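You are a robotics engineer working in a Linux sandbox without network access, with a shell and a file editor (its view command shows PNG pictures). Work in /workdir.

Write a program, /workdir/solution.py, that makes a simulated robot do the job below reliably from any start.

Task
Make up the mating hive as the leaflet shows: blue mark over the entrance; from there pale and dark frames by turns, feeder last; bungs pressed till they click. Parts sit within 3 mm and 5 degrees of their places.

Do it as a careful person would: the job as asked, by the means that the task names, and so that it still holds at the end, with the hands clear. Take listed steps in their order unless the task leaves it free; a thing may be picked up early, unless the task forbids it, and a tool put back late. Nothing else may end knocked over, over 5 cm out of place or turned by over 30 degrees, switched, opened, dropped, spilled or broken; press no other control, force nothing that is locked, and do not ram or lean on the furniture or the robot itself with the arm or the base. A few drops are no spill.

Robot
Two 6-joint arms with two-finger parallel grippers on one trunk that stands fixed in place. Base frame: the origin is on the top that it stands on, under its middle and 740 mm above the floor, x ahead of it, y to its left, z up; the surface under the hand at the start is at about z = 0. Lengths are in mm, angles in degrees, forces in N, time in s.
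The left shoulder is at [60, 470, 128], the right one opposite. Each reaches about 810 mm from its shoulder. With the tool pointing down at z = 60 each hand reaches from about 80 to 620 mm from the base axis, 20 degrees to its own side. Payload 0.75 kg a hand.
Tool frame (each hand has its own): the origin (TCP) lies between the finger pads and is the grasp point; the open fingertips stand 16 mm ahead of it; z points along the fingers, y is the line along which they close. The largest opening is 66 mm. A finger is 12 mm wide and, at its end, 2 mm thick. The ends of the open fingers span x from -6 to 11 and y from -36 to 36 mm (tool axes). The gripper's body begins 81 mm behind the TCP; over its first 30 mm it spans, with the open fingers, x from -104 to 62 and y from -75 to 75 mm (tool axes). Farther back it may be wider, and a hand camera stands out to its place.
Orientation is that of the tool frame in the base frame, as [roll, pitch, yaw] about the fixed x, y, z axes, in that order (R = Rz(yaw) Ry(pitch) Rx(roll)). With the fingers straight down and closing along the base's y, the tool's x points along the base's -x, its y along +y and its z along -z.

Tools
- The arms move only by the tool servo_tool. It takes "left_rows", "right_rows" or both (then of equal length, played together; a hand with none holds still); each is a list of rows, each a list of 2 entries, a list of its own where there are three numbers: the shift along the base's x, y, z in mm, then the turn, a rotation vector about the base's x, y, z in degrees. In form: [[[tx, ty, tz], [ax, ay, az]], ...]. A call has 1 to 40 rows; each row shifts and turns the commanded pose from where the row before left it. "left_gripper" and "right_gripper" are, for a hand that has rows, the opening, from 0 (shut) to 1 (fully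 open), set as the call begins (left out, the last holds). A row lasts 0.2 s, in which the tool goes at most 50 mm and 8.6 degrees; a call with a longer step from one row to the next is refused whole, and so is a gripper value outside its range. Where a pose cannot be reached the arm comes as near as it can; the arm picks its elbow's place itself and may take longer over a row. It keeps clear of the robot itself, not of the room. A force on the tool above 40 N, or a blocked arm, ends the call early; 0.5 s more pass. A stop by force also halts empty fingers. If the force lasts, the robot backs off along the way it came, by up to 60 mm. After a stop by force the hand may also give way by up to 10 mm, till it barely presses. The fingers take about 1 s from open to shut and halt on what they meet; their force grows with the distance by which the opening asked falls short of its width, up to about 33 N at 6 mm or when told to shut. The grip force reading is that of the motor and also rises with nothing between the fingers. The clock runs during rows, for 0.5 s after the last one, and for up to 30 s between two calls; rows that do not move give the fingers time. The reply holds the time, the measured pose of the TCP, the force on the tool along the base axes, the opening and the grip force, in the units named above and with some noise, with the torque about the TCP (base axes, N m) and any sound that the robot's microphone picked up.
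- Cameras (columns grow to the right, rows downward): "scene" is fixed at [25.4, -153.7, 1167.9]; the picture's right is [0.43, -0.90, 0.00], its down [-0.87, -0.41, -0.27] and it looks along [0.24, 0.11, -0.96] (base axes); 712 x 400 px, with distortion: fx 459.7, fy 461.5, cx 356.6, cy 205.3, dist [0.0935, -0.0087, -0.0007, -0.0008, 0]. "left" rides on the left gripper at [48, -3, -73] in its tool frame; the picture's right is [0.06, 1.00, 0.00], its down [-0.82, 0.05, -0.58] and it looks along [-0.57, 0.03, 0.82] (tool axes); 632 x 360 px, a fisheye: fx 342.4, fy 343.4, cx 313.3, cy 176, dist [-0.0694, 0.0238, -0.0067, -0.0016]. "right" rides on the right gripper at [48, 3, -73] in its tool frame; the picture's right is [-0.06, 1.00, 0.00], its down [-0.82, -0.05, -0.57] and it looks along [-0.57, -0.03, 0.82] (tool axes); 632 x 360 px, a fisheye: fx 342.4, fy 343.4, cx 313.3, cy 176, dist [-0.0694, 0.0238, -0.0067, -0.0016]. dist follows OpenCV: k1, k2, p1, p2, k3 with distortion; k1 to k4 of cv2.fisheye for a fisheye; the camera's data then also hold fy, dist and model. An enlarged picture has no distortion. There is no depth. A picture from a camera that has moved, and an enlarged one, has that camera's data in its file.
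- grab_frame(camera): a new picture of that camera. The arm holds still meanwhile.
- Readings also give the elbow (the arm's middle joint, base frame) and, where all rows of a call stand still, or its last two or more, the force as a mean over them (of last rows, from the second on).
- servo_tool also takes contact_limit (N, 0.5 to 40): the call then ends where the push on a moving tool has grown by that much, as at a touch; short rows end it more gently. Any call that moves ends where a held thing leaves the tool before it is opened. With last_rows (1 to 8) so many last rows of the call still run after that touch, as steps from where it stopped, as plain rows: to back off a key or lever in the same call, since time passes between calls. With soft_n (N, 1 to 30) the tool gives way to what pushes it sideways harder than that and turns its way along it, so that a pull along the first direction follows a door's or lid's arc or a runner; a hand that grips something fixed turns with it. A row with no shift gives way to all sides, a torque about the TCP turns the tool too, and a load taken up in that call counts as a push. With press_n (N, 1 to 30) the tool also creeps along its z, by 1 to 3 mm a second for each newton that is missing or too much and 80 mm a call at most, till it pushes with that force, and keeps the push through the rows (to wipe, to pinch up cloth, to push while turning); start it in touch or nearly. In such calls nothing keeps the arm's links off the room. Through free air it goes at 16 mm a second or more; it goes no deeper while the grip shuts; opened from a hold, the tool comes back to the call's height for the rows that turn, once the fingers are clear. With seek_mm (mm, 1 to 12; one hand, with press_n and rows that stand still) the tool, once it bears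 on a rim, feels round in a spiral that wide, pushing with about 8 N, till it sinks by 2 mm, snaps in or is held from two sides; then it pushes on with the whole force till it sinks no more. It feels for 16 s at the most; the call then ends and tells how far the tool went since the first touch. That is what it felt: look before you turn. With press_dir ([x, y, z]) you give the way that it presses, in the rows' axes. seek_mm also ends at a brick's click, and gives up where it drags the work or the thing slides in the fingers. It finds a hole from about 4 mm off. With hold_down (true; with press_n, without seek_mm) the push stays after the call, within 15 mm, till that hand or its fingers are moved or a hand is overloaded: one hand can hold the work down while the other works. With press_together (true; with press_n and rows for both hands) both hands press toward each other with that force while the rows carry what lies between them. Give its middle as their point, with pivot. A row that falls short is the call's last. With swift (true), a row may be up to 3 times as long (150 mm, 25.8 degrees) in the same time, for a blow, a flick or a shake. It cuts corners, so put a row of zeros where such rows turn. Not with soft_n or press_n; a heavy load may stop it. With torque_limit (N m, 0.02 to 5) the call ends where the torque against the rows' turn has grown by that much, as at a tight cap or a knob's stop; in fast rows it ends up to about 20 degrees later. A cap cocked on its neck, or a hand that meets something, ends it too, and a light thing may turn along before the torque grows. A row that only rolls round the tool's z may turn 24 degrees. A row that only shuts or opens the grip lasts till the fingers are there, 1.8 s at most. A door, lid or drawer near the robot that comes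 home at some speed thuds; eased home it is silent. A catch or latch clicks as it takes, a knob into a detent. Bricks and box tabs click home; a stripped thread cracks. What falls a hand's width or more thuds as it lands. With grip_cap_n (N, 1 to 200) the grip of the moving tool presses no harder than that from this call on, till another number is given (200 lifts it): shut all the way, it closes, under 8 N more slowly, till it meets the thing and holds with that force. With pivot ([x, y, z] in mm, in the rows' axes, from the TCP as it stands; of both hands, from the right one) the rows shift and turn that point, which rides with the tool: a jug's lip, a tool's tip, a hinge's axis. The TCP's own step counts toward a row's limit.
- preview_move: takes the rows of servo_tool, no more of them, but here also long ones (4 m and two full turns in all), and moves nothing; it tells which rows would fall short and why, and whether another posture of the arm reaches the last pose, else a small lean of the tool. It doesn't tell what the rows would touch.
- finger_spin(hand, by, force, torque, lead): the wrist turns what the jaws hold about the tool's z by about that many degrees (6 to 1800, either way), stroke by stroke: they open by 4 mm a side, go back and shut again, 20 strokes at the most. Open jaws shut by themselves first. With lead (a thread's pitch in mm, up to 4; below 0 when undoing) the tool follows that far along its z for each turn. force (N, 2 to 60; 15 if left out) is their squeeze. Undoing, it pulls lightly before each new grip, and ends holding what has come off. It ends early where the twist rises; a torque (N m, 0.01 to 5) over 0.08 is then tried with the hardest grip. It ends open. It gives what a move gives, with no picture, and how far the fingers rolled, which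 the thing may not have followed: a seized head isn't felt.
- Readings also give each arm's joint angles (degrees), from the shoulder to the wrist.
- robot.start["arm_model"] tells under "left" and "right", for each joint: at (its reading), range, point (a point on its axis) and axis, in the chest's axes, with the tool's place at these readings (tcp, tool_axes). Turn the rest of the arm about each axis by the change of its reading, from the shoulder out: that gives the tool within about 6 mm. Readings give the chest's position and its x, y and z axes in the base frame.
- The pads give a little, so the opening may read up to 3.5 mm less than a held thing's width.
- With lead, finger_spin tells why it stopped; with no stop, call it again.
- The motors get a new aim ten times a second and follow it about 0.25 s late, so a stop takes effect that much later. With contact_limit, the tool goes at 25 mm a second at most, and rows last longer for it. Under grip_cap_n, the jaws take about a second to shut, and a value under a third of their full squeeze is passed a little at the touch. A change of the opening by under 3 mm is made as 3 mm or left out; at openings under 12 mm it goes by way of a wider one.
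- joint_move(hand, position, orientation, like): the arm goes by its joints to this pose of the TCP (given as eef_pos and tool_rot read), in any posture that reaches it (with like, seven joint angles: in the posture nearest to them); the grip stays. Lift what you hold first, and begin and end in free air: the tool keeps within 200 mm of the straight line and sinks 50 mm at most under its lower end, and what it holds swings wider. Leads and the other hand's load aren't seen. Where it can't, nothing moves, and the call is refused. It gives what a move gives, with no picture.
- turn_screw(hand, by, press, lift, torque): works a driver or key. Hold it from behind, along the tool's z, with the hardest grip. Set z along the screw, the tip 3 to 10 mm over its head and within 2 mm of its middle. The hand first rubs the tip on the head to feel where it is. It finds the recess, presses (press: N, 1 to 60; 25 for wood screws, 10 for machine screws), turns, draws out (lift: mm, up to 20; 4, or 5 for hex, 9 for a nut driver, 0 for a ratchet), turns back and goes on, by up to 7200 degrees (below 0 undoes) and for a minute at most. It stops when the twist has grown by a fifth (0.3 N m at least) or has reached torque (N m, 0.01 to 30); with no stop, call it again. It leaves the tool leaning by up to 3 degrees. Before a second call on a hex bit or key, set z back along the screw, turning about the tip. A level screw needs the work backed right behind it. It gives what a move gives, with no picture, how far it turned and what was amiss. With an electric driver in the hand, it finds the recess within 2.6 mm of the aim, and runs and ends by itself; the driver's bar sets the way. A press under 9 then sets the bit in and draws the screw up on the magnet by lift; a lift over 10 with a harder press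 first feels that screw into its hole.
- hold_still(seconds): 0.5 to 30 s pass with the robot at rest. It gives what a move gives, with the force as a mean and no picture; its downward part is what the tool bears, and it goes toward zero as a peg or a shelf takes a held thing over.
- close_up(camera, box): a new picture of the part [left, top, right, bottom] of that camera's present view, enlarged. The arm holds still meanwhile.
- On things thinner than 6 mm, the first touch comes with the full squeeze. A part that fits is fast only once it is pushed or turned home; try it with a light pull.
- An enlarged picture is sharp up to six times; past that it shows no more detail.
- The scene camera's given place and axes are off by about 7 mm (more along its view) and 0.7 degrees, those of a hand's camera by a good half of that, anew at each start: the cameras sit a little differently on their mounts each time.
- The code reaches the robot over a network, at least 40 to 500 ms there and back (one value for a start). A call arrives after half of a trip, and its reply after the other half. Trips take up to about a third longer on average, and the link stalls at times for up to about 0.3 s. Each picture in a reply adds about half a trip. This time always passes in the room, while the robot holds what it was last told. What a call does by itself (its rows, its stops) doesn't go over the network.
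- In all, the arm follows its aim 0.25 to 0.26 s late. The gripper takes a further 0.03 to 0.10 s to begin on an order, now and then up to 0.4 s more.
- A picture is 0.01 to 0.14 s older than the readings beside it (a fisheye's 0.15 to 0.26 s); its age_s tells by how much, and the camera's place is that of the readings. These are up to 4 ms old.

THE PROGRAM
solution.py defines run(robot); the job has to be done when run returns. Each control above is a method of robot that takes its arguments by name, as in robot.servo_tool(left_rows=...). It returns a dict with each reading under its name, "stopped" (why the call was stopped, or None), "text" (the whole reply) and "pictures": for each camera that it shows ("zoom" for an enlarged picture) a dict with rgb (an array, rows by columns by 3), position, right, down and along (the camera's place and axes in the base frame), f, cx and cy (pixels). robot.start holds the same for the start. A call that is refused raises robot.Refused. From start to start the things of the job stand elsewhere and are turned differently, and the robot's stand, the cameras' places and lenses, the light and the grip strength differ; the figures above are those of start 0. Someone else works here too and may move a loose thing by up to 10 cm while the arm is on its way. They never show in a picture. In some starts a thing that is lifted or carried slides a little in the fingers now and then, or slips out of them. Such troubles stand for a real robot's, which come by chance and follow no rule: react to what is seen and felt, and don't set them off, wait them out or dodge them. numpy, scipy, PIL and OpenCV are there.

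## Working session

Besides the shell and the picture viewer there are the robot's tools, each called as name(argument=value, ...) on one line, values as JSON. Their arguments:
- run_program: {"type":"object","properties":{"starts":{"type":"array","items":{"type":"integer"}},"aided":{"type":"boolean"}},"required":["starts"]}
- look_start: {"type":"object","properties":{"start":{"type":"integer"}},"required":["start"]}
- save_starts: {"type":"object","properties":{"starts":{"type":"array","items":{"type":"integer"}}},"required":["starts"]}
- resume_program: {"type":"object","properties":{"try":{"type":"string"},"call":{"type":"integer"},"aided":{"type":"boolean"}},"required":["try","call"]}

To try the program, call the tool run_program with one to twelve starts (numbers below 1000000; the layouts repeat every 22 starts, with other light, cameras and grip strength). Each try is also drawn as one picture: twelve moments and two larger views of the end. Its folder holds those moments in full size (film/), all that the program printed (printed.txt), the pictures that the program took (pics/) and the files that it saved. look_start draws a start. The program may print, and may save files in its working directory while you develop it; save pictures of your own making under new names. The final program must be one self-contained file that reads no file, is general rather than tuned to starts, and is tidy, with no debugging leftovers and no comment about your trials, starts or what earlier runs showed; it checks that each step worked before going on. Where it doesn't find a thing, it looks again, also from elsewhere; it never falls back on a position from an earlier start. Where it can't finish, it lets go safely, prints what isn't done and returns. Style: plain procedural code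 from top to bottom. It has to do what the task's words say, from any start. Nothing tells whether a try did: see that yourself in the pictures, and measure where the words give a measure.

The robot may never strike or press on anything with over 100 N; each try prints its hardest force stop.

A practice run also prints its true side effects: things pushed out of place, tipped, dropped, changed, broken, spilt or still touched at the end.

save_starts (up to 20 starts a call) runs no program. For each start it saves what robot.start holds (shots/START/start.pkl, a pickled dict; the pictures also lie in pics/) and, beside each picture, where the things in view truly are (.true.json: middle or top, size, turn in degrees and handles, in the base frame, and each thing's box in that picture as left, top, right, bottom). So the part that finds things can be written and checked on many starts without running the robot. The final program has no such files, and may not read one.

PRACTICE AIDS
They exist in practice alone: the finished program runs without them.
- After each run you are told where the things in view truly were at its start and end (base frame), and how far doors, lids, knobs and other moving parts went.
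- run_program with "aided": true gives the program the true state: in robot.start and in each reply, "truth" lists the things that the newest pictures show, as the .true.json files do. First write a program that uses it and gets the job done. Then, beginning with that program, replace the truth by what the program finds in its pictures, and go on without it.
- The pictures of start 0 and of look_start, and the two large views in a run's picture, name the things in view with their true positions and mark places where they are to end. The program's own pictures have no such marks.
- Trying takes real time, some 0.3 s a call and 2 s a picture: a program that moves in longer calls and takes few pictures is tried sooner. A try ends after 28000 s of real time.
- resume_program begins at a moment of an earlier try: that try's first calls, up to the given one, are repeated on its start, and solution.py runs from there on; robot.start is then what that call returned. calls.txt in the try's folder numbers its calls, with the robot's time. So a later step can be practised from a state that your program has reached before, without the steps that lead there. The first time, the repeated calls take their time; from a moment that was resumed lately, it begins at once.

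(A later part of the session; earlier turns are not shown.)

```bash
cd /workdir; cat src/h_look* src/i_survey*
```

```text
# ---------------------------------------------------------------------------
# Looking with the hands' cameras.
# ---------------------------------------------------------------------------

def travel(job, arm, goal):
    """Brings the arm to these joints by a clear route; an empty hand opens on the way."""
    for corner in route(job, arm, goal)[1:]:
        opening = {arm.hand + "_gripper": 1.0} if (corner == goal).all() and not arm.held else {}
        if np.abs(corner - arm.joints).max() > 0.5 or (opening and arm.width < FULL_OPENING - 2):
            drive(job, arm, np.linspace(arm.joints, corner, 12), 28 if arm.held else 42, **opening)


def screen_arms(job, view, camera):
    """Notes in a view where the arms stand in its way."""
    shapes = []
    for arm in job.arms.values():
        shapes += arm_shapes(arm)[2:3] if arm is view["arm"] else arm_shapes(arm)[:4]
    view["screens"] = [(form, inverse(camera) @ at) for form, at in shapes]
    return view


def hand_view(job, arm, close=False):
    """A new picture from a hand's camera, of its whole view or enlarged about the middle."""
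    if close:
        half = int(0.4 * arm.lens["f"])
        x, y = int(arm.lens["cx"]), int(arm.lens["cy"])
        picture = job.robot.close_up(camera=arm.hand, box=[x - half, y - half, x + half, y + half])["pictures"]["zoom"]
    else:
        picture = job.robot.grab_frame(camera=arm.hand)["pictures"][arm.hand]
    return screen_arms(job, dict(make_view(picture), arm=arm, joints=arm.joints), hand_at(arm) @ arm.mount)


def find_mount(arm, views):
    """Finds where the camera sits on its hand, from the open fingers in its pictures."""
    items = {"fingers": item(np.eye(4), None, finger_outline()), "camera": item(arm.given_mount, doubt_of(arm.given_mount, 3, 0.5))}
    shots = [(dict(view, screens=[]), "camera") for view in views]
    best_fit(shots, items, "camera", search(shots, items, "camera"), (8, 5, 3, 3))
    arm.mount = items["camera"]["at"]
    arm.lens = dict(views[0], screens=[(fingers(FULL_OPENING), inverse(arm.mount))])
    return items["camera"]


def camera_item(job, view):
    if view["arm"] is None:
        return item(job.scene_camera, doubt_of(job.scene_camera, 2, 0.2))
    camera, slopes = error_slopes(view["arm"], view["joints"])
    return item(camera, np.linalg.cholesky(2 * slopes @ view["arm"].covariance @ slopes.T + np.diag(spread(1.2, 0.35) ** 2)))


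def look(job, views, thing=None, doubt=None):
    """Finds the cameras, named by their numbers, from the firm things and then the thing itself, and notes the sightings."""
    items = {name: item(other.at, None, other.form, other.firm) for name, other in job.things.items()}
    shots = [(view, number) for number, view in enumerate(views)]
    for view, number in shots:
        items[number] = camera_item(job, view)
        fit([(view, number)], items, (8, 5, 3))
        if view["arm"] and items[number]["count"] > 60 and (len(view["arm"].sightings) < 3 or items[number]["score"] < 0.3):
            best_fit([(view, number)], items, number, [items[number]["at"]] + search([(view, number)], items, number, 4000))
    if thing:
        items[thing.name] = item(thing.at, doubt, thing.form)
        best_fit(shots, items, thing.name, [thing.at] + search(shots, items, thing.name, keep=3))
    fit(shots, items, (3, 2))
    for view, number in shots:
        if view["arm"] and items[number]["count"] > 60 and items[number]["score"] > 0.3:
            earlier = [sighting for sighting in view["arm"].sightings if sighting[0] is not view["joints"]]
            view["arm"].sightings = earlier + [(view["joints"], items[number]["at"], items[number]["covariance"])]
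            learn_errors(view["arm"])
    return items


def examine(job, views, thing, shift, turn, pivot=None):
    """Finds a thing that is within about shift mm and turn degrees of where it is believed to be. Returns how well it fits, or 0."""
    pivot = pose(carry(thing.at, thing.kind.middle)) if pivot is None else pivot
    result = look(job, views, thing, doubt_of(thing.at, shift, turn, pivot))[thing.name]
    if result["count"] < 20 or result["score"] < 0.3:
        return 0
    thing.at = result["at"]
    return result["score"]


def two_views(job, arm, watcher):
    return [hand_view(job, arm)] + ([hand_view(job, watcher, close=True)] if watcher else [])


def examine_held(job, arm, watcher):
    """Finds how the held part sits in the fingers."""
    thing, views = arm.held, two_views(job, arm, watcher)
    for scale in (1, 3):
        thing.at = hand_at(arm) @ arm.grip
        if examine(job, views, thing, np.multiply((2.5, 1.5, 2.5), scale), np.multiply((3, 4, 3), scale), hand_at(arm) @ pose(FINGERTIP)):
            arm.grip = inverse(hand_at(arm)) @ thing.at
            return


def views_of(job, arm, targets, count):
    """New views of these places from a hand's camera, in postures as unlike as can be."""
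    hands = []
    for target, heading, lean, distance in product(targets, range(0, 360, 20), (-35, -20, -5, 10), (260, 320, 380)):
        turn = hand_turn(heading, lean)
        hands.append(pose(target - turn @ carry(arm.mount, (0, 0, distance)), turn))
    options, spare = joints_to(arm, np.array(hands))
    options = options[(spare > 15) & (np.abs(options[:, 5]) < 130) & (np.array(hands)[:, 2, 3] > CRUISING_HEIGHT + 20)]
    options = np.array([joints for joints in options if room_around(job, arm, joints, 55) > 50]).reshape(-1, 6)
    distances = -np.abs(options - REST_JOINTS).sum(1)
    for number in range(min(count, len(options))):
        joints = options[distances.argmax()]
        travel(job, arm, joints)
        yield hand_view(job, arm)
        distances = np.minimum(distances if number else np.inf, np.linalg.norm((options - joints) * (2, 2, 2, 1, 1, 0.4), axis=1))


def calibrate(job):
    """Lets each hand look at the board from several sides, to learn where its camera sits and how its arm errs."""
    for arm in job.arms.values():
        views = [arm.lens]
        for view in views_of(job, arm, carry(job.things["board"].at, [(-30, -80, 30), (-30, 0, 30)]), 9):
            views.append(view)
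            if len(views) < 4:
                find_mount(arm, views)
            examine(job, [view], job.things["floor"], (1, 1, 0.2), (0.1, 0.1, 0.5))
            if len(arm.sightings) == 5:
                break
        if len(arm.sightings) < 2:
            raise Mishap(f"the {arm.hand} camera can't make out the board")
        travel(job, arm, REST_JOINTS)


# ---------------------------------------------------------------------------
# Finding the things.
# ---------------------------------------------------------------------------

WORK_AREA = box(30, 630, -630, 630, 0, 110)


def stitched(pictures):
    """One picture from several enlargements of the same camera's view."""
    f = pictures[0]["f"]
    corners = np.array([[(np.array(corner) - (p["cx"], p["cy"])) * f / p["f"] for corner in ((0, 0), p["rgb"].shape[1::-1])] for p in pictures])
    centre, size = -corners.min((0, 1)), np.ptp(corners, axis=(0, 1)).astype(int)
    total = 0
    for picture in pictures:
        scale = f / picture["f"]
        inside = cv2.distanceTransform(np.pad(np.ones(np.subtract(picture["rgb"].shape[:2], 2), np.uint8), 1), cv2.DIST_L1, 3)[..., None]
        warp = np.c_[scale * np.eye(2), centre - scale * np.array([picture["cx"], picture["cy"]])]
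        total = total + cv2.warpAffine(np.dstack([picture["rgb"] * inside, inside]), warp, tuple(size))
    return dict(pictures[0], rgb=total[..., :3] / np.maximum(total[..., 3:], 1e-6), cx=centre[0], cy=centre[1])


def scene_view(job):
    """A new, enlarged picture of the work area from the scene camera."""
    lens = job.scene_lens
    pixels = to_pixels(lens, carry(inverse(lens["given"]), WORK_AREA))
    low, high = np.clip([pixels.min(0), pixels.max(0)], 0, lens["size"])
    zoom = np.clip(1.05 * np.linalg.norm(lens["given"][:3, 3] - WORK_AREA.mean(0)) / lens["f"], 1.5, 5)
    tile = np.minimum(lens["size"] / zoom, high - low)
    corners = product(*map(np.linspace, low, high - tile, np.ceil((high - low - 10) / (tile - 10)).astype(int)))
    pictures = [job.robot.close_up(camera="scene", box=[int(x) for x in np.r_[corner, corner + tile]])["pictures"]["zoom"] for corner in corners]
    return screen_arms(job, dict(make_view(stitched(pictures)), arm=None), job.scene_camera)


def camera_of(job, view):
    """The pose of a view's camera, found from the firm things. The view's colours are then balanced on the board's top."""
    if "camera" not in view:
        fitted = look(job, [view])[0]["at"]
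        view["camera"] = camera_item(job, view)["at"] if view["arm"] else fitted
        points = carry(job.things["board"].at, list(product(range(-150, 151, 20), range(-430, 431, 20), [9.5])))
        pixels, shown = in_sight(view, view["camera"], points, known(job))
        source = view["arm"].hand if view["arm"] else "scene"
        if shown.sum() > 40:
            job.balances[source] = (BOARD_COLOUR / np.maximum(np.median(sample(view["rgb"], pixels[shown]), 0), 40)).astype(np.float32)
        view["balance"] = job.balances.get(source, view["balance"])
    return view["camera"]


def colouring_of(view, camera, thing, others=()):
    """Where the thing's colour is near in a view, except on those of the other things that have much the same colour."""
    likeness = cv2.blur(tint(view, thing.colour), (3, 3))
    for other in others:
        if other is not thing and (other.colour == thing.colour or {other.colour, thing.colour} == {"white", "pale"}):
            for corners in carry(inverse(camera) @ other.at, other.form["corners"]).reshape(-1, 8, 3):
                if corners[:, 2].min() > 20:
                    cv2.fillConvexPoly(likeness, cv2.convexHull(to_pixels(view, corners).astype(np.int32)), 0)
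    return cv2.dilate(likeness, np.ones((9, 9), np.uint8))


def spots_near(job, thing, radius):
    """A grid of places in the work area, within the radius of where the thing was, each on top of whatever is there."""
    low, size = WORK_AREA.min(0)[:2], np.ptp(WORK_AREA, axis=0)[:2].astype(int)
    heights = np.zeros(size[::-1], np.float32)
    solids = [solid for form, at in obstacles(job, but=[thing.name]) for solid in carry(at, form["corners"]).reshape(-1, 8, 3)]
    for solid in sorted(solids, key=lambda solid: solid[:, 2].max()):
        cv2.fillConvexPoly(heights, cv2.convexHull((solid[:, :2] - low).astype(np.int32)), solid[:, 2].max())
    step = 8 if np.ptp(thing.form["corners"], axis=0).max() > 150 else 5 if radius > 200 else 3
    rows, columns = np.mgrid[:size[1]:step, :size[0]:step].reshape(2, -1)
    spots = np.c_[columns + low[0], rows + low[1], heights[rows, columns]]
    middle = np.zeros(3) if thing.at is None else carry(thing.at, thing.kind.middle)
    return spots[(np.linalg.norm(spots[:, :2] - middle[:2], axis=1) < radius) & (spots[:, 2] < 168)]


def top_edges(form, turn):
    """About 40 points and directions on the edges that show from anywhere above a shape so turned; short sides get more than their share."""
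    eyes = [turn.T @ eye for eye in product((-3000, 3000), (-3000, 3000), [7000])]
    kept = np.flatnonzero(~np.any([hidden(eye, form["points"], [(form, np.eye(4))]) for eye in eyes], axis=0))
    shares = np.cumsum(((form["ways"][kept] @ form["ways"][kept].T) ** 2).sum(1) ** -0.6)
    kept = kept[np.searchsorted(shares, np.linspace(0, shares[-1], 40, endpoint=False))]
    return form["points"][kept], form["ways"][kept]


def likely_poses(view, camera, part, colouring, spots, keep):
    """The poses, resting on the spots, in which a part's top edges best meet edges of its colour; the likeliest first."""
    layers, choices = nearness(view, 5) * colouring, []
    lifted = carry(inverse(camera), spots + (0, 0, part.middle[2]))
    size = 2 * int(np.ptp(part.form["corners"], axis=0).max() * view["f"] / np.median(np.abs(lifted[:, 2])) / 3) + 1
    spots = spots[(lifted[:, 2] > 20) & (sample(cv2.blur(colouring, (size, size)), to_pixels(view, lifted)) > 0.1)]
    for rest in part.rests[:2] if len(spots) else ():
        points, ways = top_edges(part.form, rest)
        yaws = range(0, 180, 5) if np.ptp(points @ rest[:2].T, axis=0).max() > 40 else [0] if rest is UPRIGHT else range(0, 180, 20)
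        stances = np.array([rest_on(part, np.zeros(3), spin("z", yaw) @ rest) for yaw in yaws])
        poses, values = np.tile(np.eye(4), (len(spots), 1, 1)), []
        for stance in stances:
            poses[:] = stance
            poses[:, :3, 3] += spots
            values.append(rewards(view, inverse(camera) @ poses, points, ways, layers))
        stance_of, value = np.argmax(values, 0), np.max(values, 0)
        for _ in range(keep):
            best = value.argmax()
            choices.append((value[best], shifted(stances[stance_of[best]], spots[best])))
            value[np.linalg.norm(spots - spots[best], axis=1) < 25] = -1
    choices.sort(key=lambda choice: -choice[0])
    return [at for value, at in choices if value > max(0.08, 0.5 * choices[0][0])]


def plainness(view, camera, form, at, screens, colouring):
    """The share of a shape's edges that a view shows with its colour, in the directions in which it shows the fewest and the most."""
    points, ways = outline(view, camera, form, at, screens)
    if len(points) < 0.15 * len(form["points"]):
        return 0, 0
    pixels, normals = traces(view, inverse(camera) @ at, points, ways)
    offsets, merits = find_edges(view, pixels, normals, 2)
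    shown = (merits * np.exp(-0.5 * (offsets / 1.5) ** 2)).max(1) * sample(colouring, pixels)
    return eigvalsh((normals.T * shown) @ normals, normals.T @ normals + 2 * np.eye(2))


def other_ways_up(part, at):
    """The poses in which a part would fill about the same room as it does at this one."""
    middle, size = pose(part.middle), np.ptp(part.form["corners"], axis=0)
    turns = [turn for turn in Rotation.create_group("O").as_matrix() if np.abs(np.abs(turn) @ size - size).max() < 11]
    options = []
    for option in [at] + [at @ middle @ pose(turn=turn) @ inverse(middle) for turn in turns]:
        rests = any(option[2, :3] @ rest[2] > 0.6 for rest in part.rests)
        if rests and all(gap(option, other @ like)[1] > 20 for other in options for like in part.likenesses):
            options.append(option)
    return options


def levelled(job, part, at):
    """The pose turned about its middle, so that the part would lie firmly on the table, on the board or across its edge."""
    middle = pose(carry(at, part.middle))
    for _ in range(2):
        points = carry(at, part.form["hull"])
        ground = 9 * (np.abs(carry(inverse(job.things["board"].at), points)[:, :2]) < (158, 438)).all(1)
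        x, y, z = (points - middle[:3, 3]).T
        lowest = linprog([1, 0, 0], -np.c_[np.ones(len(x)), y, -x], z - ground, bounds=[(None, None), (-0.3, 0.3), (-0.3, 0.3)])
        at = nudged(middle, np.r_[0, 0, 0, lowest.x[1:], 0]) @ inverse(middle) @ at
    return at


def fit_resting(job, view, thing, guess):
    """Fits a thing to a view, from a guess; lying firmly, unless it clearly leans."""
    part, form, tilt = thing.kind, thing.form, 20 if thing.form["drums"] else 5
    items = {0: item(view["camera"]), **{name: item(other.at, None, other.form, False) for name, other in job.things.items()}}
    items[thing.name] = free = item(guess, doubt_of(guess, (5, 5, 3), (tilt, tilt, 3), pose(carry(guess, part.middle))), form)
    best_fit([(view, 0)], items, thing.name, [guess] + search([(view, 0)], items, thing.name, 600, 1), (8, 5, 3, 2))
    if free["score"] < 0.25:
        return free
    starts = [levelled(job, part, at) for at in (free["at"], guess)]
    items[thing.name] = level = item(starts[0], doubt_of(starts[0], (4, 4, 2), (0.3, 0.3, 3), pose(carry(starts[0], part.middle))), form)
    best_fit([(view, 0)], items, thing.name, starts, (5, 3, 2))
    return level if level["score"] > free["score"] - 0.1 else free


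def plainest(job, view, thing, radius):
    """The best fit of a resting thing to a view, within the radius of where it was, and how plain it is.

    It is plainer where it is expected, and less plain where it looks small or was once seen in error."""
    camera, part, screens = camera_of(job, view), thing.kind, known(job, but=[thing.name])
    colouring, unclaimed = colouring_of(view, camera, thing), colouring_of(view, camera, thing, job.things.values())
    expected = [] if thing.at is None else [thing.at]
    expected += [at for at in free_slots(job, thing) if thing.at is None or 3 < gap(at, thing.at)[0] < radius]

    def judged(guess):
        result = fit_resting(job, view, thing, guess)
        middle = carry(result["at"], part.middle)
        as_expected = any(np.linalg.norm(middle - carry(at, part.middle)) < 9 for at in expected)
        fewest, most = plainness(view, camera, thing.form, result["at"], screens, colouring if as_expected else unclaimed)
        plain = (fewest + 0.35 * most * as_expected) / max(1, np.linalg.norm(middle - camera[:3, 3]) / view["f"]) ** 0.6
        plain *= 0.65 ** sum(np.linalg.norm(middle - place) < 20 for place in thing.false_places)
        return dict(result, plain=plain * (apart([(thing.form, result["at"])], screens + [(TABLE, np.eye(4))], 0) > -10))

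    guesses = expected + likely_poses(view, camera, part, unclaimed, spots_near(job, thing, radius), 4)
    best = max(map(judged, guesses), key=lambda result: result["plain"], default={"plain": 0})
    if best["plain"] < 0.1:
        return best
    results = [best, *map(judged, other_ways_up(part, best["at"])[1:])]
    way_up = max(results, key=lambda result: (result["score"] - 0.22) * result["count"] * (result["plain"] > 0.5 * best["plain"]))
    return dict(way_up, plain=best["plain"])


def locate(job, view, thing, radius, least):
    """Enters a thing among the known ones if a view shows it at least that plainly."""
    best = plainest(job, view, thing, radius)
    if best["plain"] < least:
        return False
    turned_round = thing.form is BODY and thing.at is not None and gap(best["at"], thing.at)[1] > 90
    thing.at, job.things[thing.name] = best["at"] @ pose(turn=BACK if turned_round else UPRIGHT), thing
    if thing.form is BODY:
        read_mark(job, view, thing)
    return True


def read_mark(job, view, body):
    """Turns the body's pose so that its blue mark is at -x, if the view shows either end."""
    camera, patch = camera_of(job, view), np.array(list(product([-104], (-8, 0, 8), (46, 52, 58))))
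    ends = [body.at, body.at @ pose(turn=BACK)]
    for end, other_end in (ends, ends[::-1]):
        pixels, shown = in_sight(view, camera, carry(end, patch), known(job))
        if shown.all() and unit(carry(inverse(end), camera[:3, 3]) - patch[4])[0] < -0.15:
            colour = np.median(sample(view["rgb"] * view["balance"], pixels), 0)
            blue, white = colour[2] > 1.3 * colour[0] + 5, colour[2] < 1.1 * colour[0] and colour.sum() > 280
            if blue or (white and not job.mark_seen):
                body.at, job.mark_seen = end if blue else other_end, True


def rack_slots(job):
    return [job.things["board"].at @ pose((x, RACK_Y, 12.5)) for x in RACK_SLOTS]


def free_slots(job, thing):
    """The poses in which a frame can hang, in the rack and in the body, where no other one does. Other parts have none."""
    hung = rack_slots(job) + [job.things["body"].at @ pose((x, 0, 12)) for x in HIVE_SLOTS if job.parts["body"].firm]
    taken = [other.at for other in job.things.values() if other.hangs and other is not thing]
    return [at for at in hung if thing.hangs and all(gap(at, other)[0] > 12 for other in taken)]


def new_thing(name, part, colour):
    return SimpleNamespace(name=name, kind=KINDS.get(part), form=KINDS[part].form if part else BOARD, colour=colour,
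                           hangs=part in ("frame", "feeder"), at=None, home=None, firm=False, false_places=[], setbacks=[])


def find_board(job, view):
    """Finds the floor and the board under it. All places are reckoned from them, so they also fix the scene camera's pose."""
    floor, board, given = new_thing("floor", "floor", "green"), new_thing("board", None, None), view["given"]
    for guess in likely_poses(view, given, floor.kind, colouring_of(view, given, floor), spots_near(job, floor, 2000), 4):
        outcomes = []
        for at in (guess, guess @ pose(turn=BACK)):
            items = {"floor": item(at @ pose((-0.7, 0, 9)), None, FLOOR), "board": item(at, None, BOARD),
                     0: item(given, doubt_of(given, (10, 10, 10), (0.8, 0.8, 2), at)),
                     **{("frame", x): item(at @ pose((x, RACK_Y, 12.5)), None, FRAME) for x in RACK_SLOTS}}
            outcomes.append((best_fit([(view, 0)], items, 0, search([(view, 0)], items, 0, 4000), (8, 5, 3, 2)), items))
        items = max(outcomes, key=lambda outcome: outcome[0])[1]
        if min(items[0]["score"], items["floor"]["score"]) > 0.35 and items["floor"]["count"] > 200:
            seen_from = inverse(items["board"]["at"]) @ items[0]["at"]
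            apparent = given @ inverse(seen_from)
            ray = apparent[:3, 3] - given[:3, 3]
            board.at = pose(apparent[:3, 3] - 0.7 * ray * apparent[2, 3] / ray[2], spin("z", yaw_of(apparent)))
            board.at[2, 3] = 0
            floor.at, job.scene_camera, board.firm, floor.firm = board.at @ pose((-0.7, 0, 9)), board.at @ seen_from, True, True
            job.things.update(board=board, floor=floor)
            return True
    return False


def read_rack(job, view):
    """Tells the frames in the rack apart, if the view shows them all: the feeder is the reddest, and the pale ones are the brightest."""
    camera, hung = camera_of(job, view), rack_slots(job)
    bar = [(0, y, 70) for y in (-45, -35, -25, 25, 35, 45)] + [(0, y, 85.5) for y in (-8, 0, 8)]
    sights = [in_sight(view, camera, carry(at, bar), [(FRAME, other) for other in hung]) for at in hung]
    if min(shown.sum() for _, shown in sights) < 5:
        return
    red, green, blue = np.log([np.median(sample(view["rgb"] * view["balance"], pixels[shown]), 0) + 1 for pixels, shown in sights]).T
    redness = red - 2 * green + blue
    darkest_first = [slot for slot in np.argsort(green) if slot != redness.argmax()]
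    steps = np.diff(green[darkest_first])
    if np.diff(np.sort(redness))[-1] > 0.06 and steps.argmax() == 2 and steps[2] > 0.1 and (red - blue).min() > 0:
        frames = [thing for thing in job.parts.values() if thing.hangs]
        for thing, slot in zip(frames, [redness.argmax(), *sorted(darkest_first[:3]), *sorted(darkest_first[3:])]):
            thing.at, job.things[thing.name] = hung[slot], thing


def missing(job, things):
    return [thing for thing in things if thing.name not in job.things or (thing.form is BODY and not job.mark_seen)]


def search_view(job, view, things, least):
    """Looks for things in a view. The big ones come first, and of those the plainest, lest one be taken for another."""
    frames = [thing for thing in job.parts.values() if thing.hangs]
    if all(frame.at is None for frame in frames):
        read_rack(job, view)
    waiting = [thing for thing in missing(job, things) if not thing.hangs or thing.at is not None or least < 0.3]
    big = [thing for thing in waiting if np.ptp(thing.form["corners"], axis=0).max() > 150]
    ranks = {thing.name: -plainest(job, view, thing, np.inf)["plain"] for thing in big if len(big) > 1}
    for thing in sorted(waiting, key=lambda thing: ranks.get(thing.name, 1)):
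        locate(job, view, thing, np.inf, least)


def lookouts(job, things):
    """New views of the work area: from the scene camera, from the hands of where the things last were, and from the hands all round."""
    for arm in job.arms.values():
        travel(job, arm, PARKED_JOINTS)
    yield scene_view(job)
    for arm, thing in product(job.arms.values(), things):
        if thing.at is not None and missing(job, [thing]):
            yield from views_of(job, arm, [carry(thing.at, thing.kind.middle)], 3)
            travel(job, arm, PARKED_JOINTS)
    for arm in job.arms.values():
        for heading in (0, 25, 50, 75):
            travel(job, arm, np.array([heading, -20.0, 75, 0, 110, 0]))
            yield hand_view(job, arm)
        travel(job, arm, REST_JOINTS)
    yield scene_view(job)


def seek(job, things):
    """Looks from ever other places until all these things are found."""
    for least in (0.3, 0.2):
        for view in lookouts(job, things) if missing(job, things) else ():
            search_view(job, view, things, least)
            if not missing(job, things):
                return
    if missing(job, things):
        raise Mishap("can't find the " + ", ".join(thing.name for thing in missing(job, things)))
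```

```bash
cd /workdir; cat src/d_vision*; cat devhook.py x7.py
```

```text
# ---------------------------------------------------------------------------
# Pictures, and the fitting of shapes to their edges.
# ---------------------------------------------------------------------------

# Colours in a picture that is balanced on the board: R - G and G - B as shares of R + G + B,
# the leeway of each, and the R + G + B below which a pixel is too dim.
BOARD_COLOUR = np.array([215, 195, 165])
COLOURS = {"white": (0.005, 0.005, 0.03, 0.04, 600), "pale": (0.025, 0.06, 0.045, 0.07, 620), "brown": (0.11, 0.07, 0.06, 0.045, 250),
           "pink": (0.18, 0.012, 0.11, 0.035, 300), "red": (0.35, 0.025, 0.18, 0.06, 220), "yellow": (0.045, 0.26, 0.07, 0.13, 350),
           "green": (-0.05, 0.08, 0.045, 0.05, 250), "blue": (-0.14, -0.25, 0.16, 0.17, 60)}


def to_pixels(view, points):
    """Pixels of points given in the camera's axes."""
    x, y, z = points[..., 0], points[..., 1], points[..., 2]
    if view["model"] == "fisheye":
        reach = np.maximum(np.hypot(x, y), 1e-9)
        angle = np.minimum(np.arctan2(reach, z), 1.3)
        scale = angle * np.polyval(np.r_[view["dist"][::-1], 1], angle ** 2) / reach
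        x, y = x * scale, y * scale
    else:
        x, y = x / np.maximum(z, 1), y / np.maximum(z, 1)
        if view["model"] == "radial":
            k1, k2, p1, p2, _ = view["dist"]
            r2 = np.minimum(x * x + y * y, 2)
            grow = 1 + k1 * r2 + k2 * r2 * r2
            x, y = x * grow + 2 * p1 * x * y + p2 * (r2 + 2 * x * x), y * grow + p1 * (r2 + 2 * y * y) + 2 * p2 * x * y
    return np.stack([view["f"] * x + view["cx"], view["fy"] * y + view["cy"]], -1)


def make_view(picture):
    """A picture with its lens, the place that the robot gives for its camera, and its colour gradients.

    Its screens are shapes that hide others and have their poses in the camera's axes."""
    view = {"model": picture.get("model", "plain"), "dist": np.array(picture.get("dist", np.zeros(5))), "f": picture["f"],
            "fy": picture.get("fy", picture["f"]), "cx": picture["cx"], "cy": picture["cy"]}
    axes = Rotation.from_matrix(np.c_[picture["right"], picture["down"], picture["along"]]).as_matrix()
    view["given"] = pose(picture["position"], axes)
    view["rgb"] = cv2.GaussianBlur(picture["rgb"].astype(np.float32), (0, 0), 0.7)
    view["gx"] = cv2.Scharr(view["rgb"], cv2.CV_32F, 1, 0, scale=1 / 32)
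    view["gy"] = cv2.Scharr(view["rgb"], cv2.CV_32F, 0, 1, scale=1 / 32)
    view["size"], view["screens"] = np.array(picture["rgb"].shape[1::-1]), []
    view["balance"] = np.float32([1.2, 1.2, 1.2])
    return view


def sample(image, pixels):
    flat = pixels.reshape(-1, 2).astype(np.float32)
    padded = np.zeros((-(-len(flat) // 1000) * 1000 or 1000, 2), np.float32)
    padded[:len(flat)] = flat
    values = cv2.remap(image, padded.reshape(-1, 1000, 2), None, cv2.INTER_LINEAR, borderMode=cv2.BORDER_CONSTANT)
    return values.reshape((-1,) + image.shape[2:])[:len(flat)].reshape(pixels.shape[:-1] + image.shape[2:])


def in_frame(view, pixels, margin=3):
    return ((pixels >= margin) & (pixels <= view["size"] - 1 - margin)).all(-1)


def tint(view, colour):
    """How like one of the COLOURS each pixel is, from 0 to 1."""
    redness, yellowness, red_leeway, yellow_leeway, bright = COLOURS[colour]
    red, green, blue = np.moveaxis(view["rgb"] * view["balance"], -1, 0)
    total = red + green + blue + 1
    off = (((red - green) / total - redness) / red_leeway) ** 2 + (((green - blue) / total - yellowness) / yellow_leeway) ** 2
    return (np.minimum(total / bright, 1) ** 3 / (1 + off ** 2)).astype(np.float32)


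def hidden(eye, points, things):
    """Which points are screened from the eye by any of the things, each a shape and its pose."""
    out = np.zeros(len(points), bool)
    for form, at in things if len(points) else ():
        back = inverse(at)
        start, end = carry(back, points), carry(back, eye)
        run = end - start
        start = start + 0.5 * unit(run)
        with np.errstate(divide="ignore", invalid="ignore"):
            a, b = (form["low"] - start) / run, (form["high"] - start) / run
            near = np.flatnonzero(~out & (np.maximum(np.minimum(a, b).max(1), 0) < np.minimum(np.maximum(a, b).min(1), 1)))
            normals, offsets = form["planes"][..., :3].reshape(-1, 3), form["planes"][..., 3].ravel()
            height = (start[near] @ normals.T + offsets + 0.05).reshape(len(near), len(form["planes"]), 6)
            rate = (run[near] @ normals.T + 1e-9).reshape(height.shape)
            cross = -height / rate
        enter = np.maximum(np.where(rate < 0, cross, -np.inf).max(2), 0)
        leave = np.minimum(np.where(rate > 0, cross, np.inf).min(2), 1)
        out[near] = (enter < leave).any(1)
    return out


def in_sight(view, camera, points, screens):
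    """The pixels of points, and which of them the picture shows."""
    local = carry(inverse(camera), points)
    pixels = to_pixels(view, local)
    shown = (local[:, 2] > 20) & in_frame(view, pixels)
    shown[shown] = ~hidden(camera[:3, 3], points[shown], screens + [(form, camera @ at) for form, at in view["screens"]])
    return pixels, shown


def outline(view, camera, form, at, screens):
    """The points and directions, in the shape's own axes, of its edges that this picture can show."""
    points, ways = form["points"], form["ways"]
    eye = carry(inverse(at), camera[:3, 3])
    for radius, z0, z1 in form["drums"]:
        side = np.arccos(min(radius / max(np.hypot(eye[0], eye[1]), 1e-6), 1))
        for angle in np.arctan2(eye[1], eye[0]) + np.array([side, -side]) if side > 0.5 else ():
            heights = np.linspace(z0, z1, 7)[1:-1]
            points = np.r_[points, np.c_[np.full(5, radius * np.cos(angle)), np.full(5, radius * np.sin(angle)), heights]]
            ways = np.r_[ways, np.tile([0, 0, 1.0], (5, 1))]
    kept = (np.abs((unit(points - eye) * ways).sum(1)) < 0.95) & in_sight(view, camera, carry(at, points), [(form, at)] + screens)[1]
    return points[kept], ways[kept]


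def traces(view, seen_from, points, ways):
    """Where edge points fall in the picture, and the edges' normals there."""
    local = carry(seen_from, points)
    pixels = to_pixels(view, local)
    tangents = unit(to_pixels(view, local + 0.5 * ways @ seen_from[:3, :3].T) - pixels)
    return pixels, tangents[:, ::-1] * [1, -1]


def shares_of(points, ways, pixels, normals):
    """How much each edge point counts: half, where two edges fall together in the picture."""
    a, b = KDTree(pixels).query_pairs(7, output_type="ndarray").T
    together = (np.abs(((pixels[a] - pixels[b]) * normals[a]).sum(1)) < 2) & (np.abs((normals[a] * normals[b]).sum(1)) > 0.98)
    twins = together & (np.linalg.norm(np.cross(points[a] - points[b], ways[a]), axis=1) > 2)
    return np.where(np.isin(np.arange(len(points)), np.r_[a[twins], b[twins]]), 0.5, 1)


def find_edges(view, pixels, normals, reach):
    """For each point, the three best edges of like direction across it: their offsets in pixels and their merits."""
    steps = np.arange(-reach - 1, reach + 2)
    tangents = normals[:, ::-1] * [1, -1]
    grid = pixels[:, None] + steps[:, None] * normals[:, None]
    gx, gy = (sum(sample(view[key], grid + side * tangents[:, None]) for side in (-1.5, 0, 1.5)) / 3 for key in ("gx", "gy"))
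    across = np.linalg.norm(gx * normals[:, None, :1] + gy * normals[:, None, 1:], axis=2)
    along = np.linalg.norm(gx * tangents[:, None, :1] + gy * tangents[:, None, 1:], axis=2)
    before, middle, after = across[:, :-2], across[:, 1:-1], across[:, 2:]
    strength = np.maximum(middle - 2.0 * along[:, 1:-1] - 1.0, 0)
    merit = np.where((middle > before) & (middle >= after) & in_frame(view, grid[:, 1:-1], 2), strength / (strength + 4), 0)
    offsets = steps[1:-1] + 0.5 * (before - after) / np.minimum(before - 2 * middle + after, -1e-6)
    best = np.argsort(-merit * np.exp(-0.5 * (steps[1:-1] / reach) ** 2), axis=1)[:, :3]
    return np.clip(np.take_along_axis(offsets, best, 1), -reach - 1, reach + 1), np.take_along_axis(merit, best, 1)


def doubt_of(at, shift, turn, pivot=None):
    """A doubt is six twists by which a pose may be off: here, mm along and degrees about the axes of a pivot."""
    pivot = pose(at[:3, 3]) if pivot is None else pivot
    axes = pivot[:3, :3]
    return np.block([[axes, np.cross(axes.T, at[:3, 3] - pivot[:3, 3]).T], [np.zeros((3, 3)), axes]]) * spread(shift, turn)


def item(at, doubt=None, form=None, seen=True):
    """A camera or a thing in a fit: its pose, its doubt (None: fixed), its shape, and whether its edges count."""
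    return {"at": at, "guess": at, "doubt": doubt, "form": form, "seen": seen and form is not None}


def screens_for(items, name):
    return [(other["form"], other["at"]) for key, other in items.items() if key != name and other["form"] is not None]


def slopes(view, camera, at, points, normals):
    """For each edge point: its place, and how many pixels it moves across its edge for a millimetre along each base axis."""
    places = carry(at, points)
    local = carry(inverse(camera), places)
    moved = to_pixels(view, local[:, None] + 0.1 * camera[:3, :3]) - to_pixels(view, local)[:, None]
    return places, 10 * (moved * normals[:, None]).sum(2)


def fit(shots, items, reaches=(10, 6, 4, 3)):
    """Moves the items so that their edges meet those in the shots, each a view and the name of its camera.

    Each item then holds its new pose, its covariance, and the share of its edges that was found ("score")."""
    free = [name for name, thing in items.items() if thing["doubt"] is not None]
    slot = {name: slice(6 * i, 6 * i + 6) for i, name in enumerate(free)}
    firmness = np.linalg.inv(block_diag(*[items[name]["doubt"] @ items[name]["doubt"].T for name in free]))
    for round_number, reach in enumerate(reaches):
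        if round_number % 2 == 0:
            edges = [(view, camera, name, outline(view, items[camera]["at"], thing["form"], thing["at"], screens_for(items, name)))
                     for view, camera in shots for name, thing in items.items() if thing["seen"]]
        rows, offsets, merits, owners = [np.zeros((0, len(firmness)))], [np.zeros((0, 3))], [np.zeros((0, 3))], []
        shares = np.zeros(0)
        for view, camera, name, (points, ways) in edges:
            if len(points):
                pixels, normals = traces(view, inverse(items[camera]["at"]) @ items[name]["at"], points, ways)
                places, slope = slopes(view, items[camera]["at"], items[name]["at"], points, normals)
                row = np.zeros((len(points), len(firmness)))
                for key, sign in ((name, 1), (camera, -1)):
                    if key in slot:
                        row[:, slot[key]] = sign * np.c_[slope, np.cross(places - items[key]["at"][:3, 3], slope)]
                offset, merit = find_edges(view, pixels, normals, reach)
                rows, offsets, merits = rows + [row], offsets + [offset], merits + [merit]
                owners += [(name, camera)] * len(points)
                shares = np.r_[shares, shares_of(points, ways, pixels, normals)]
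        rows, offsets, merits = np.concatenate(rows), np.concatenate(offsets), np.concatenate(merits)
        pull = np.concatenate([twist_to(items[name]["guess"], items[name]["at"]) for name in free])
        step = np.zeros(len(firmness))
        for width in np.geomspace(reach / 2, max(reach / 4, 0.8), 5):
            likeness = merits * np.exp(-0.5 * ((offsets - (rows @ step)[:, None]) / width) ** 2)
            weights = shares[:, None] * likeness / (likeness.sum(1, keepdims=True) + 0.25) / (width ** 2 + 1.5)
            normal = (rows.T * weights.sum(1)) @ rows + firmness
            step = np.linalg.solve(normal, rows.T @ (weights * offsets).sum(1) + firmness @ pull)
        for name in free:
            items[name]["at"] = nudged(items[name]["at"], step[slot[name]])
    found = shares * (merits * np.exp(-0.5 * (offsets - (rows @ step)[:, None]) ** 2)).max(1)
    covariance = np.linalg.inv(normal)
    for name, thing in items.items():
        own = np.array([name in owner for owner in owners], bool)
        thing["count"], thing["score"] = int(own.sum()), found[own].sum() / max(shares[own].sum(), 1)
        thing["covariance"] = covariance[slot[name], slot[name]] if name in slot else np.zeros((6, 6))
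    return found.sum() - 0.2 * shares.sum() - 0.5 * (pull - step) @ firmness @ (pull - step)


def edge_distances(view):
    """For eight edge directions, each pixel's distance to the nearest edge of that direction."""
    if "distances" not in view:
        gx, gy = view["gx"], view["gy"]
        xx, yy, xy = (gx * gx).sum(2), (gy * gy).sum(2), (gx * gy).sum(2)
        angle = 0.5 * np.arctan2(cv2.blur(2 * xy, (3, 3)), cv2.blur(xx - yy, (3, 3)))
        size = np.sqrt(xx + yy) * 8
        ridge = cv2.Canny((size * np.cos(angle)).astype(np.int16), (size * np.sin(angle)).astype(np.int16), 30, 50, L2gradient=True) > 0
        turn = angle / np.pi * 8
        view["distances"] = np.stack([cv2.distanceTransform((~(ridge & (np.abs((turn - k + 4) % 8 - 4) < 0.9))).astype(np.uint8), cv2.DIST_L2, 3)
                                      for k in range(8)])
        view["nearness"] = {}
    return view["distances"]


def nearness(view, width):
    """Like edge_distances, as a reward that is the smaller the more such edges there are all around."""
    distances = edge_distances(view)
    if width not in view["nearness"]:
        near = np.exp(-0.5 * (distances / width) ** 2)
        view["nearness"][width] = np.stack([layer - 0.7 * cv2.blur(layer, (12 * width + 9,) * 2) for layer in near])
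    return view["nearness"][width]


def rewards(view, seen_from, points, ways, layers):
    """The mean reward of edge points for each of many poses in the camera's axes."""
    turns = seen_from[:, :3, :3].transpose(0, 2, 1).astype(np.float32)
    local = points.astype(np.float32) @ turns + seen_from[:, None, :3, 3].astype(np.float32)
    pixels = to_pixels(view, local)
    tangents = to_pixels(view, local + ways.astype(np.float32) @ turns) - pixels
    layer = np.rint(np.arctan2(tangents[..., 1], tangents[..., 0]) / np.pi * 8 + 4).astype(int) % 8
    column, row = np.clip(np.rint(pixels), 0, view["size"] - 1).astype(int).transpose(2, 0, 1)
    return (layers[layer, row, column] * (in_frame(view, pixels) & (local[..., 2] > 20))).mean(1)


def search(shots, items, name, tries=2500, keep=4):
    """The likeliest poses of one item (a camera or a thing) within its doubt, by a coarse match of edges."""
    random = np.random.default_rng(0)
    mover = items[name]
    groups = []
    for view, camera in shots:
        for key, thing in items.items():
            if thing["seen"] and name in (key, camera):
                points, ways = outline(view, items[camera]["at"], thing["form"], thing["at"], screens_for(items, key))
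                if len(points):
                    groups.append((view, camera, key, points, ways))
    total = sum(len(group[3]) for group in groups)
    if total < 8:
        return [mover["at"]]

    def judge(draws, width, budget):
        moved, value, stride = many_nudged(mover["at"], draws @ mover["doubt"].T), 0, max(1, total // budget)
        for view, camera, key, points, ways in groups:
            seen_from = np.linalg.inv(moved) @ items[key]["at"] if camera == name else inverse(items[camera]["at"]) @ moved
            value = value + rewards(view, seen_from, points[::stride], ways[::stride], nearness(view, width)) * len(points) / total
        return value - 0.003 * (draws ** 2).sum(1)

    draws = random.normal(size=(tries, 6))
    draws[0] = 0
    draws = draws[np.argsort(-judge(draws, 6, 120))[:20]]
    for width, scale in ((6, 0.25), (3, 0.15), (3, 0.1), (3, 0.06), (2, 0.04)):
        trials = draws[:, None] + random.normal(size=(len(draws), 40, 6)) * scale * random.random((1, 40, 1)) * 1.5
        trials[:, 0] = draws
        values = judge(trials.reshape(-1, 6), width, 200).reshape(len(draws), 40)
        draws = trials[np.arange(len(draws)), values.argmax(1)]
    chosen = []
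    for draw in draws[np.argsort(-values.max(1))]:
        if len(chosen) < keep and all(np.linalg.norm(draw - other) > 0.3 for other in chosen):
            chosen.append(draw)
    return list(many_nudged(mover["at"], np.array(chosen) @ mover["doubt"].T))


def best_fit(shots, items, name, starts, reaches=(8, 5, 3)):
    """Fits from each of several poses of one item, and keeps the best outcome."""
    outcomes = []
    for start in starts:
        trial = {key: dict(thing) for key, thing in items.items()}
        trial[name]["at"] = start
        outcomes.append((fit(shots, trial, reaches), trial))
    value, trial = max(outcomes, key=lambda outcome: outcome[0])
    for key in items:
        items[key].update(trial[key])
    return value
# practice only: logging hooks, appended to hive.py
def snap(job):
    import copy
    kn=lambda t:None if t.kind is None else next(k for k,v in KINDS.items() if v is t.kind)
    th=lambda t:dict({k:copy.deepcopy(v) for k,v in vars(t).items() if k not in('kind','form')},kind=kn(t))
    lens=lambda v:{a:b for a,b in v.items() if a not in('distances','nearness','gx','gy','rgb','screens','arm')}
    return dict(things={n:th(t) for n,t in {**job.parts,**job.things}.items()},known=list(job.things),
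        arms={h:{k:(v.name if k=='held' and v else lens(v) if k=='lens' else copy.deepcopy(v)) for k,v in vars(x).items()} for h,x in job.arms.items()},
        rest={k:(lens(v) if k=='scene_lens' else copy.deepcopy(v)) for k,v in vars(job).items() if k not in('robot','arms','things','parts')})
def unsnap(robot,st):
    job=SimpleNamespace(robot=robot,arms={},**st['rest']); T={}
    for n,t in st['things'].items():
        k=KINDS.get(STEPS[n][0] if n in STEPS else t['kind']); T[n]=SimpleNamespace(**dict(vars(new_thing(n,STEPS[n][0] if n in STEPS else None,None)),**dict(t,kind=k,form=k.form if k else BOARD)))
    job.parts={n:T[n] for n in STEPS}; job.things={n:T[n] for n in st['known']}
    for h,x in st['arms'].items():
        arm=job.arms[h]=SimpleNamespace(**dict(vars(new_arm(h)),**dict(x,held=T[x['held']] if x['held'] else None)))
        arm.lens=dict(arm.lens,screens=[(fingers(FULL_OPENING),inverse(arm.mount))])
        if 'rgb' not in arm.lens: arm.lens['rgb']=None
    return job
def restore(robot,path):
    import pickle
    st=pickle.load(open(path,'rb')); DEV.calls=st['calls']; return unsnap(robot,st)
def overlay(view,camera,things,focus):
    im=np.clip(view['rgb'],0,255).astype(np.uint8)[...,::-1].copy()
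    for n,(form,at,seen) in things.items():
        if seen:
            p,w=outline(view,camera,form,at,[(f,a) for m,(f,a,_) in things.items() if m!=n])
            if len(p):
                for q in traces(view,inverse(camera)@at,p,w)[0]: cv2.circle(im,tuple(np.round(q*16).astype(int)),11,(255,0,255) if n==focus else (255,160,0),-1,cv2.LINE_AA,4)
    return im
def hook(robot,seconds):
    import sys,time,pickle,traceback; sys.path.insert(0,'/workdir')
    import dev; dev.watchdog(seconds); G=globals(); S=SimpleNamespace(n=0,t0=time.time(),calls=0,push=0,w=0,notes=[],depth=0); G['DEV']=S
    log=open('log.txt','w')
    def wrap(name):
        def deco(f):
            old=G[name]; G[name]=lambda *a,**k:f(old,*a,**k)
        return deco
    def say(*a): print(f'[{time.time()-S.t0:4.0f} c{S.calls}]',*a,file=log,flush=True)
    G['say']=say
    for m in ('servo_tool','joint_move','grab_frame','close_up','preview_move','hold_still'):
        def count(m=m,old=getattr(robot,m)):
            def f(**k):
                try: r=old(**k)
                except robot.Refused as e: say('   REFUSED',m,str(e)[:200]); raise
                finally: S.calls+=1
                S.last=r
                if r.get('heard'): say('   SOUND',r['heard'])
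                if r.get('stopped'): say('   STOPPED',r['stopped'],'|',r['text'][:300].replace('\n',' '))
                return r
            return f
        setattr(robot,m,count())
    def dump(job,views,**more):
        S.n+=1
        pickle.dump(dict(snap(job),views=[dict({k:v for k,v in view.items() if k not in('rgb','gx','gy','distances','nearness','screens')},arm=view['arm'] and view['arm'].hand) for view in views],**more),open(f'st{S.n:03d}.pkl','wb'))
        return S.n
    @wrap('hand_view')
    def _(old,*a,**k):
        v=old(*a,**k); v['call']=S.calls; return v
    @wrap('scene_view')
    def _(old,job):
        v=old(job); v['call']=S.calls; return v
    @wrap('stitched')
    def _(old,pics):
        p=old(pics); cv2.imwrite(f'mosaic{S.calls}.png',np.clip(p['rgb'],0,255).astype(np.uint8)[...,::-1]); return p
    @wrap('look')
    def _(old,job,views,thing=None,doubt=None):
        before=[v['arm'] and hand_at(v['arm']) for v in views]; at=thing.at if thing else None
        n=dump(job,views,thing=thing and thing.name,doubt=doubt)
        items=old(job,views,thing,doubt); out=f'  look{n}'
        for i,v in enumerate(views):
            if thing: cv2.imwrite(f'ov{n:03d}_{i}.jpg',overlay(v,items[i]['at'],{k:(t['form'],t['at'],t['seen']) for k,t in items.items() if t['form']},thing.name))
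            out+=f" {v['arm'].hand[0] if v['arm'] else 's'}:{items[i]['count']}/{items[i]['score']:.2f}"
            if v['arm']: e=twist_to(hand_at(v['arm']),before[i]); out+=f" d{np.linalg.norm(e[:3]):.1f}/{np.linalg.norm(e[3:])/DEG:.1f}"
        if thing:
            r=items[thing.name]; e=twist_to(r['at'],at); out+=f" | {thing.name} {r['count']}/{r['score']:.2f} at{r['at'][:3,3].round(1)} d{e[:3].round(1)}{(e[3:]/DEG).round(1)}"
        say(out); return items
    @wrap('plainest')
    def _(old,*a):
        S.best=old(*a); return S.best
    @wrap('locate')
    def _(old,job,view,thing,radius,least):
        camera_of(job,view); at=thing.at; n=dump(job,[view],thing=thing.name,radius=radius,least=least); ok=old(job,view,thing,radius,least); b=S.best; out=''
        if 'at' in b:
            m=carry(b['at'],thing.kind.middle); out=f"{b['count']}/{b['score']:.2f} mid{m.round(1)} up{b['at'][2,:3].round(2)} yaw{yaw_of(b['at']):.0f}"+('' if at is None else f" d{(m-carry(at,thing.kind.middle)).round(1)}")
            if view['arm']: cv2.imwrite(f'ov{n:03d}_0.jpg',overlay(view,view['camera'],{**{k:(t.form,t.at,t.firm) for k,t in job.things.items()},thing.name:(thing.form,b['at'],True)},thing.name))
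        say(f"  locate{n}",view['arm'].hand[0] if view['arm'] else 's',thing.name,radius,ok,f"plain {b['plain']:.2f}",out,'mark' if thing.form is BODY and job.mark_seen else ''); return ok
    @wrap('find_board')
    def _(old,job,view):
        dump(job,[view]); ok=old(job,view); say('board',ok,ok and job.things['board'].at[:2,3].round(1),ok and round(yaw_of(job.things['board'].at),1)); return ok
    @wrap('read_rack')
    def _(old,job,view):
        old(job,view); say('rack',''.join(t.name[0] for t in sorted((t for t in job.things.values() if t.hangs),key=lambda t:t.at[0,3])))
    @wrap('plan_move')
    def _(old,job,thing,goal):
        n=dump(job,[],thing=thing.name,goal=goal); m=old(job,thing,goal)
        if not m: say(f'PLAN{n}',thing.name,'none'); return m
        z=m.hand[:3,2]; zt=(thing.at@m.grasp)[:3,2]
        say(f'PLAN{n}',thing.name,m.arm.hand,'held' if m.arm.held else '','w',m.width,'tip',carry(m.grasp,FINGERTIP).round(),f"lean {np.degrees(np.arccos(-zt[2])):.0f}>{np.degrees(np.arccos(-z[2])):.0f}@{np.degrees(np.arctan2(z[1],z[0])):.0f} cam{'under' if m.hand[2,0]<0 else 'top'}",'goal' if m.last else 'REST',m.place[:3,3].round(1)); return m
    @wrap('settle')
    def _(old,job,arm,goal,point=FINGERTIP,within=(.6,.6,1.5),**k):
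        c=S.calls; old(job,arm,goal,point,within,**k); e=carry(hand_at(arm),point)-carry(goal,point)
        if (np.abs(e)>within).any(): say('   unsettled',e.round(1),round(gap(hand_at(arm),goal)[1],1))
    @wrap('lower')
    def _(old,job,arm,goal,*a,**k):
        r=old(job,arm,goal,*a,**k); e=twist_to(hand_at(arm),goal); say('   lower',e[:3].round(1),(e[3:]/DEG).round(1),'F',S.last.get(arm.hand+'_force'),'w',arm.width); return r
    @wrap('check_hold')
    def _(old,arm,width):
        if abs(arm.width-S.w)>0.25: say('   width',arm.width,'of',width)
        S.w=arm.width; old(arm,width)
    @wrap('drive')
    def _(old,job,arm,path,pace=30.0,free=True,**k):
        r=old(job,arm,path,pace,free,**k)
        if np.abs(arm.joints-path[-1]).max()>3: say('   OFF',arm.hand,(arm.joints-path[-1]).round(1))
        return r
    @wrap('send')
    def _(old,job,arm,orders,**k):
        r=old(job,arm,orders,**k)
        if S.push: S.push.append(f"{np.round(r[arm.hand+'_force']).astype(int)}{twist_to(hand_at(arm),S.push[0])[:3].round(1)}")
        return r
    @wrap('bear_down')
    def _(old,job,arm,point,forces):
        S.push=[hand_at(arm)] if len(forces)>1 else 0
        try: old(job,arm,point,forces)
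        finally:
            if S.push: say('    push',*S.push[1:])
            S.push=0
    @wrap('advance')
    def _(old,job,thing):
        S.moves+=1
        try: return old(job,thing)
        except (Mishap,robot.Refused) as e:
            say('MISHAP',e,'@',[f.name for f in traceback.extract_tb(e.__traceback__) if f.name not in('_','<lambda>','f')]); S.notes.append(f'{thing.name}: {str(e)[:70]}'); raise
    def save(job,tag):
        pickle.dump(dict(snap(job),calls=S.calls),open(f"ck_{tag.replace(' ','_')}.pkl",'wb')); say('CHECKPOINT',tag,'call',S.calls)
    @wrap('install')
    def _(old,job,thing):
        save(job,thing.name); S.moves=0; old(job,thing)
        e=twist_to(thing.at,min(place_of(job,thing)@thing.kind.likenesses,key=lambda a:gap(a,thing.at)[1])); say('DONE',thing.name,S.moves,e[:3].round(1),(e[3:]/DEG).round(1))
        if S.moves>1: S.notes.append(f'{thing.name} x{S.moves}')
    return S
def resume(robot,path,first):
    job=restore(robot,path); steps=list(STEPS)
    for name in steps[steps.index(first):]: install(job,job.parts[name])
    stand_down(job)
real_run=run
def run(robot):
    import time
    S=hook(robot,2100)
    try: real_run(robot)
    finally: print('calls',S.calls,'secs',round(time.time()-S.t0),'; '.join(S.notes)[:600])
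```

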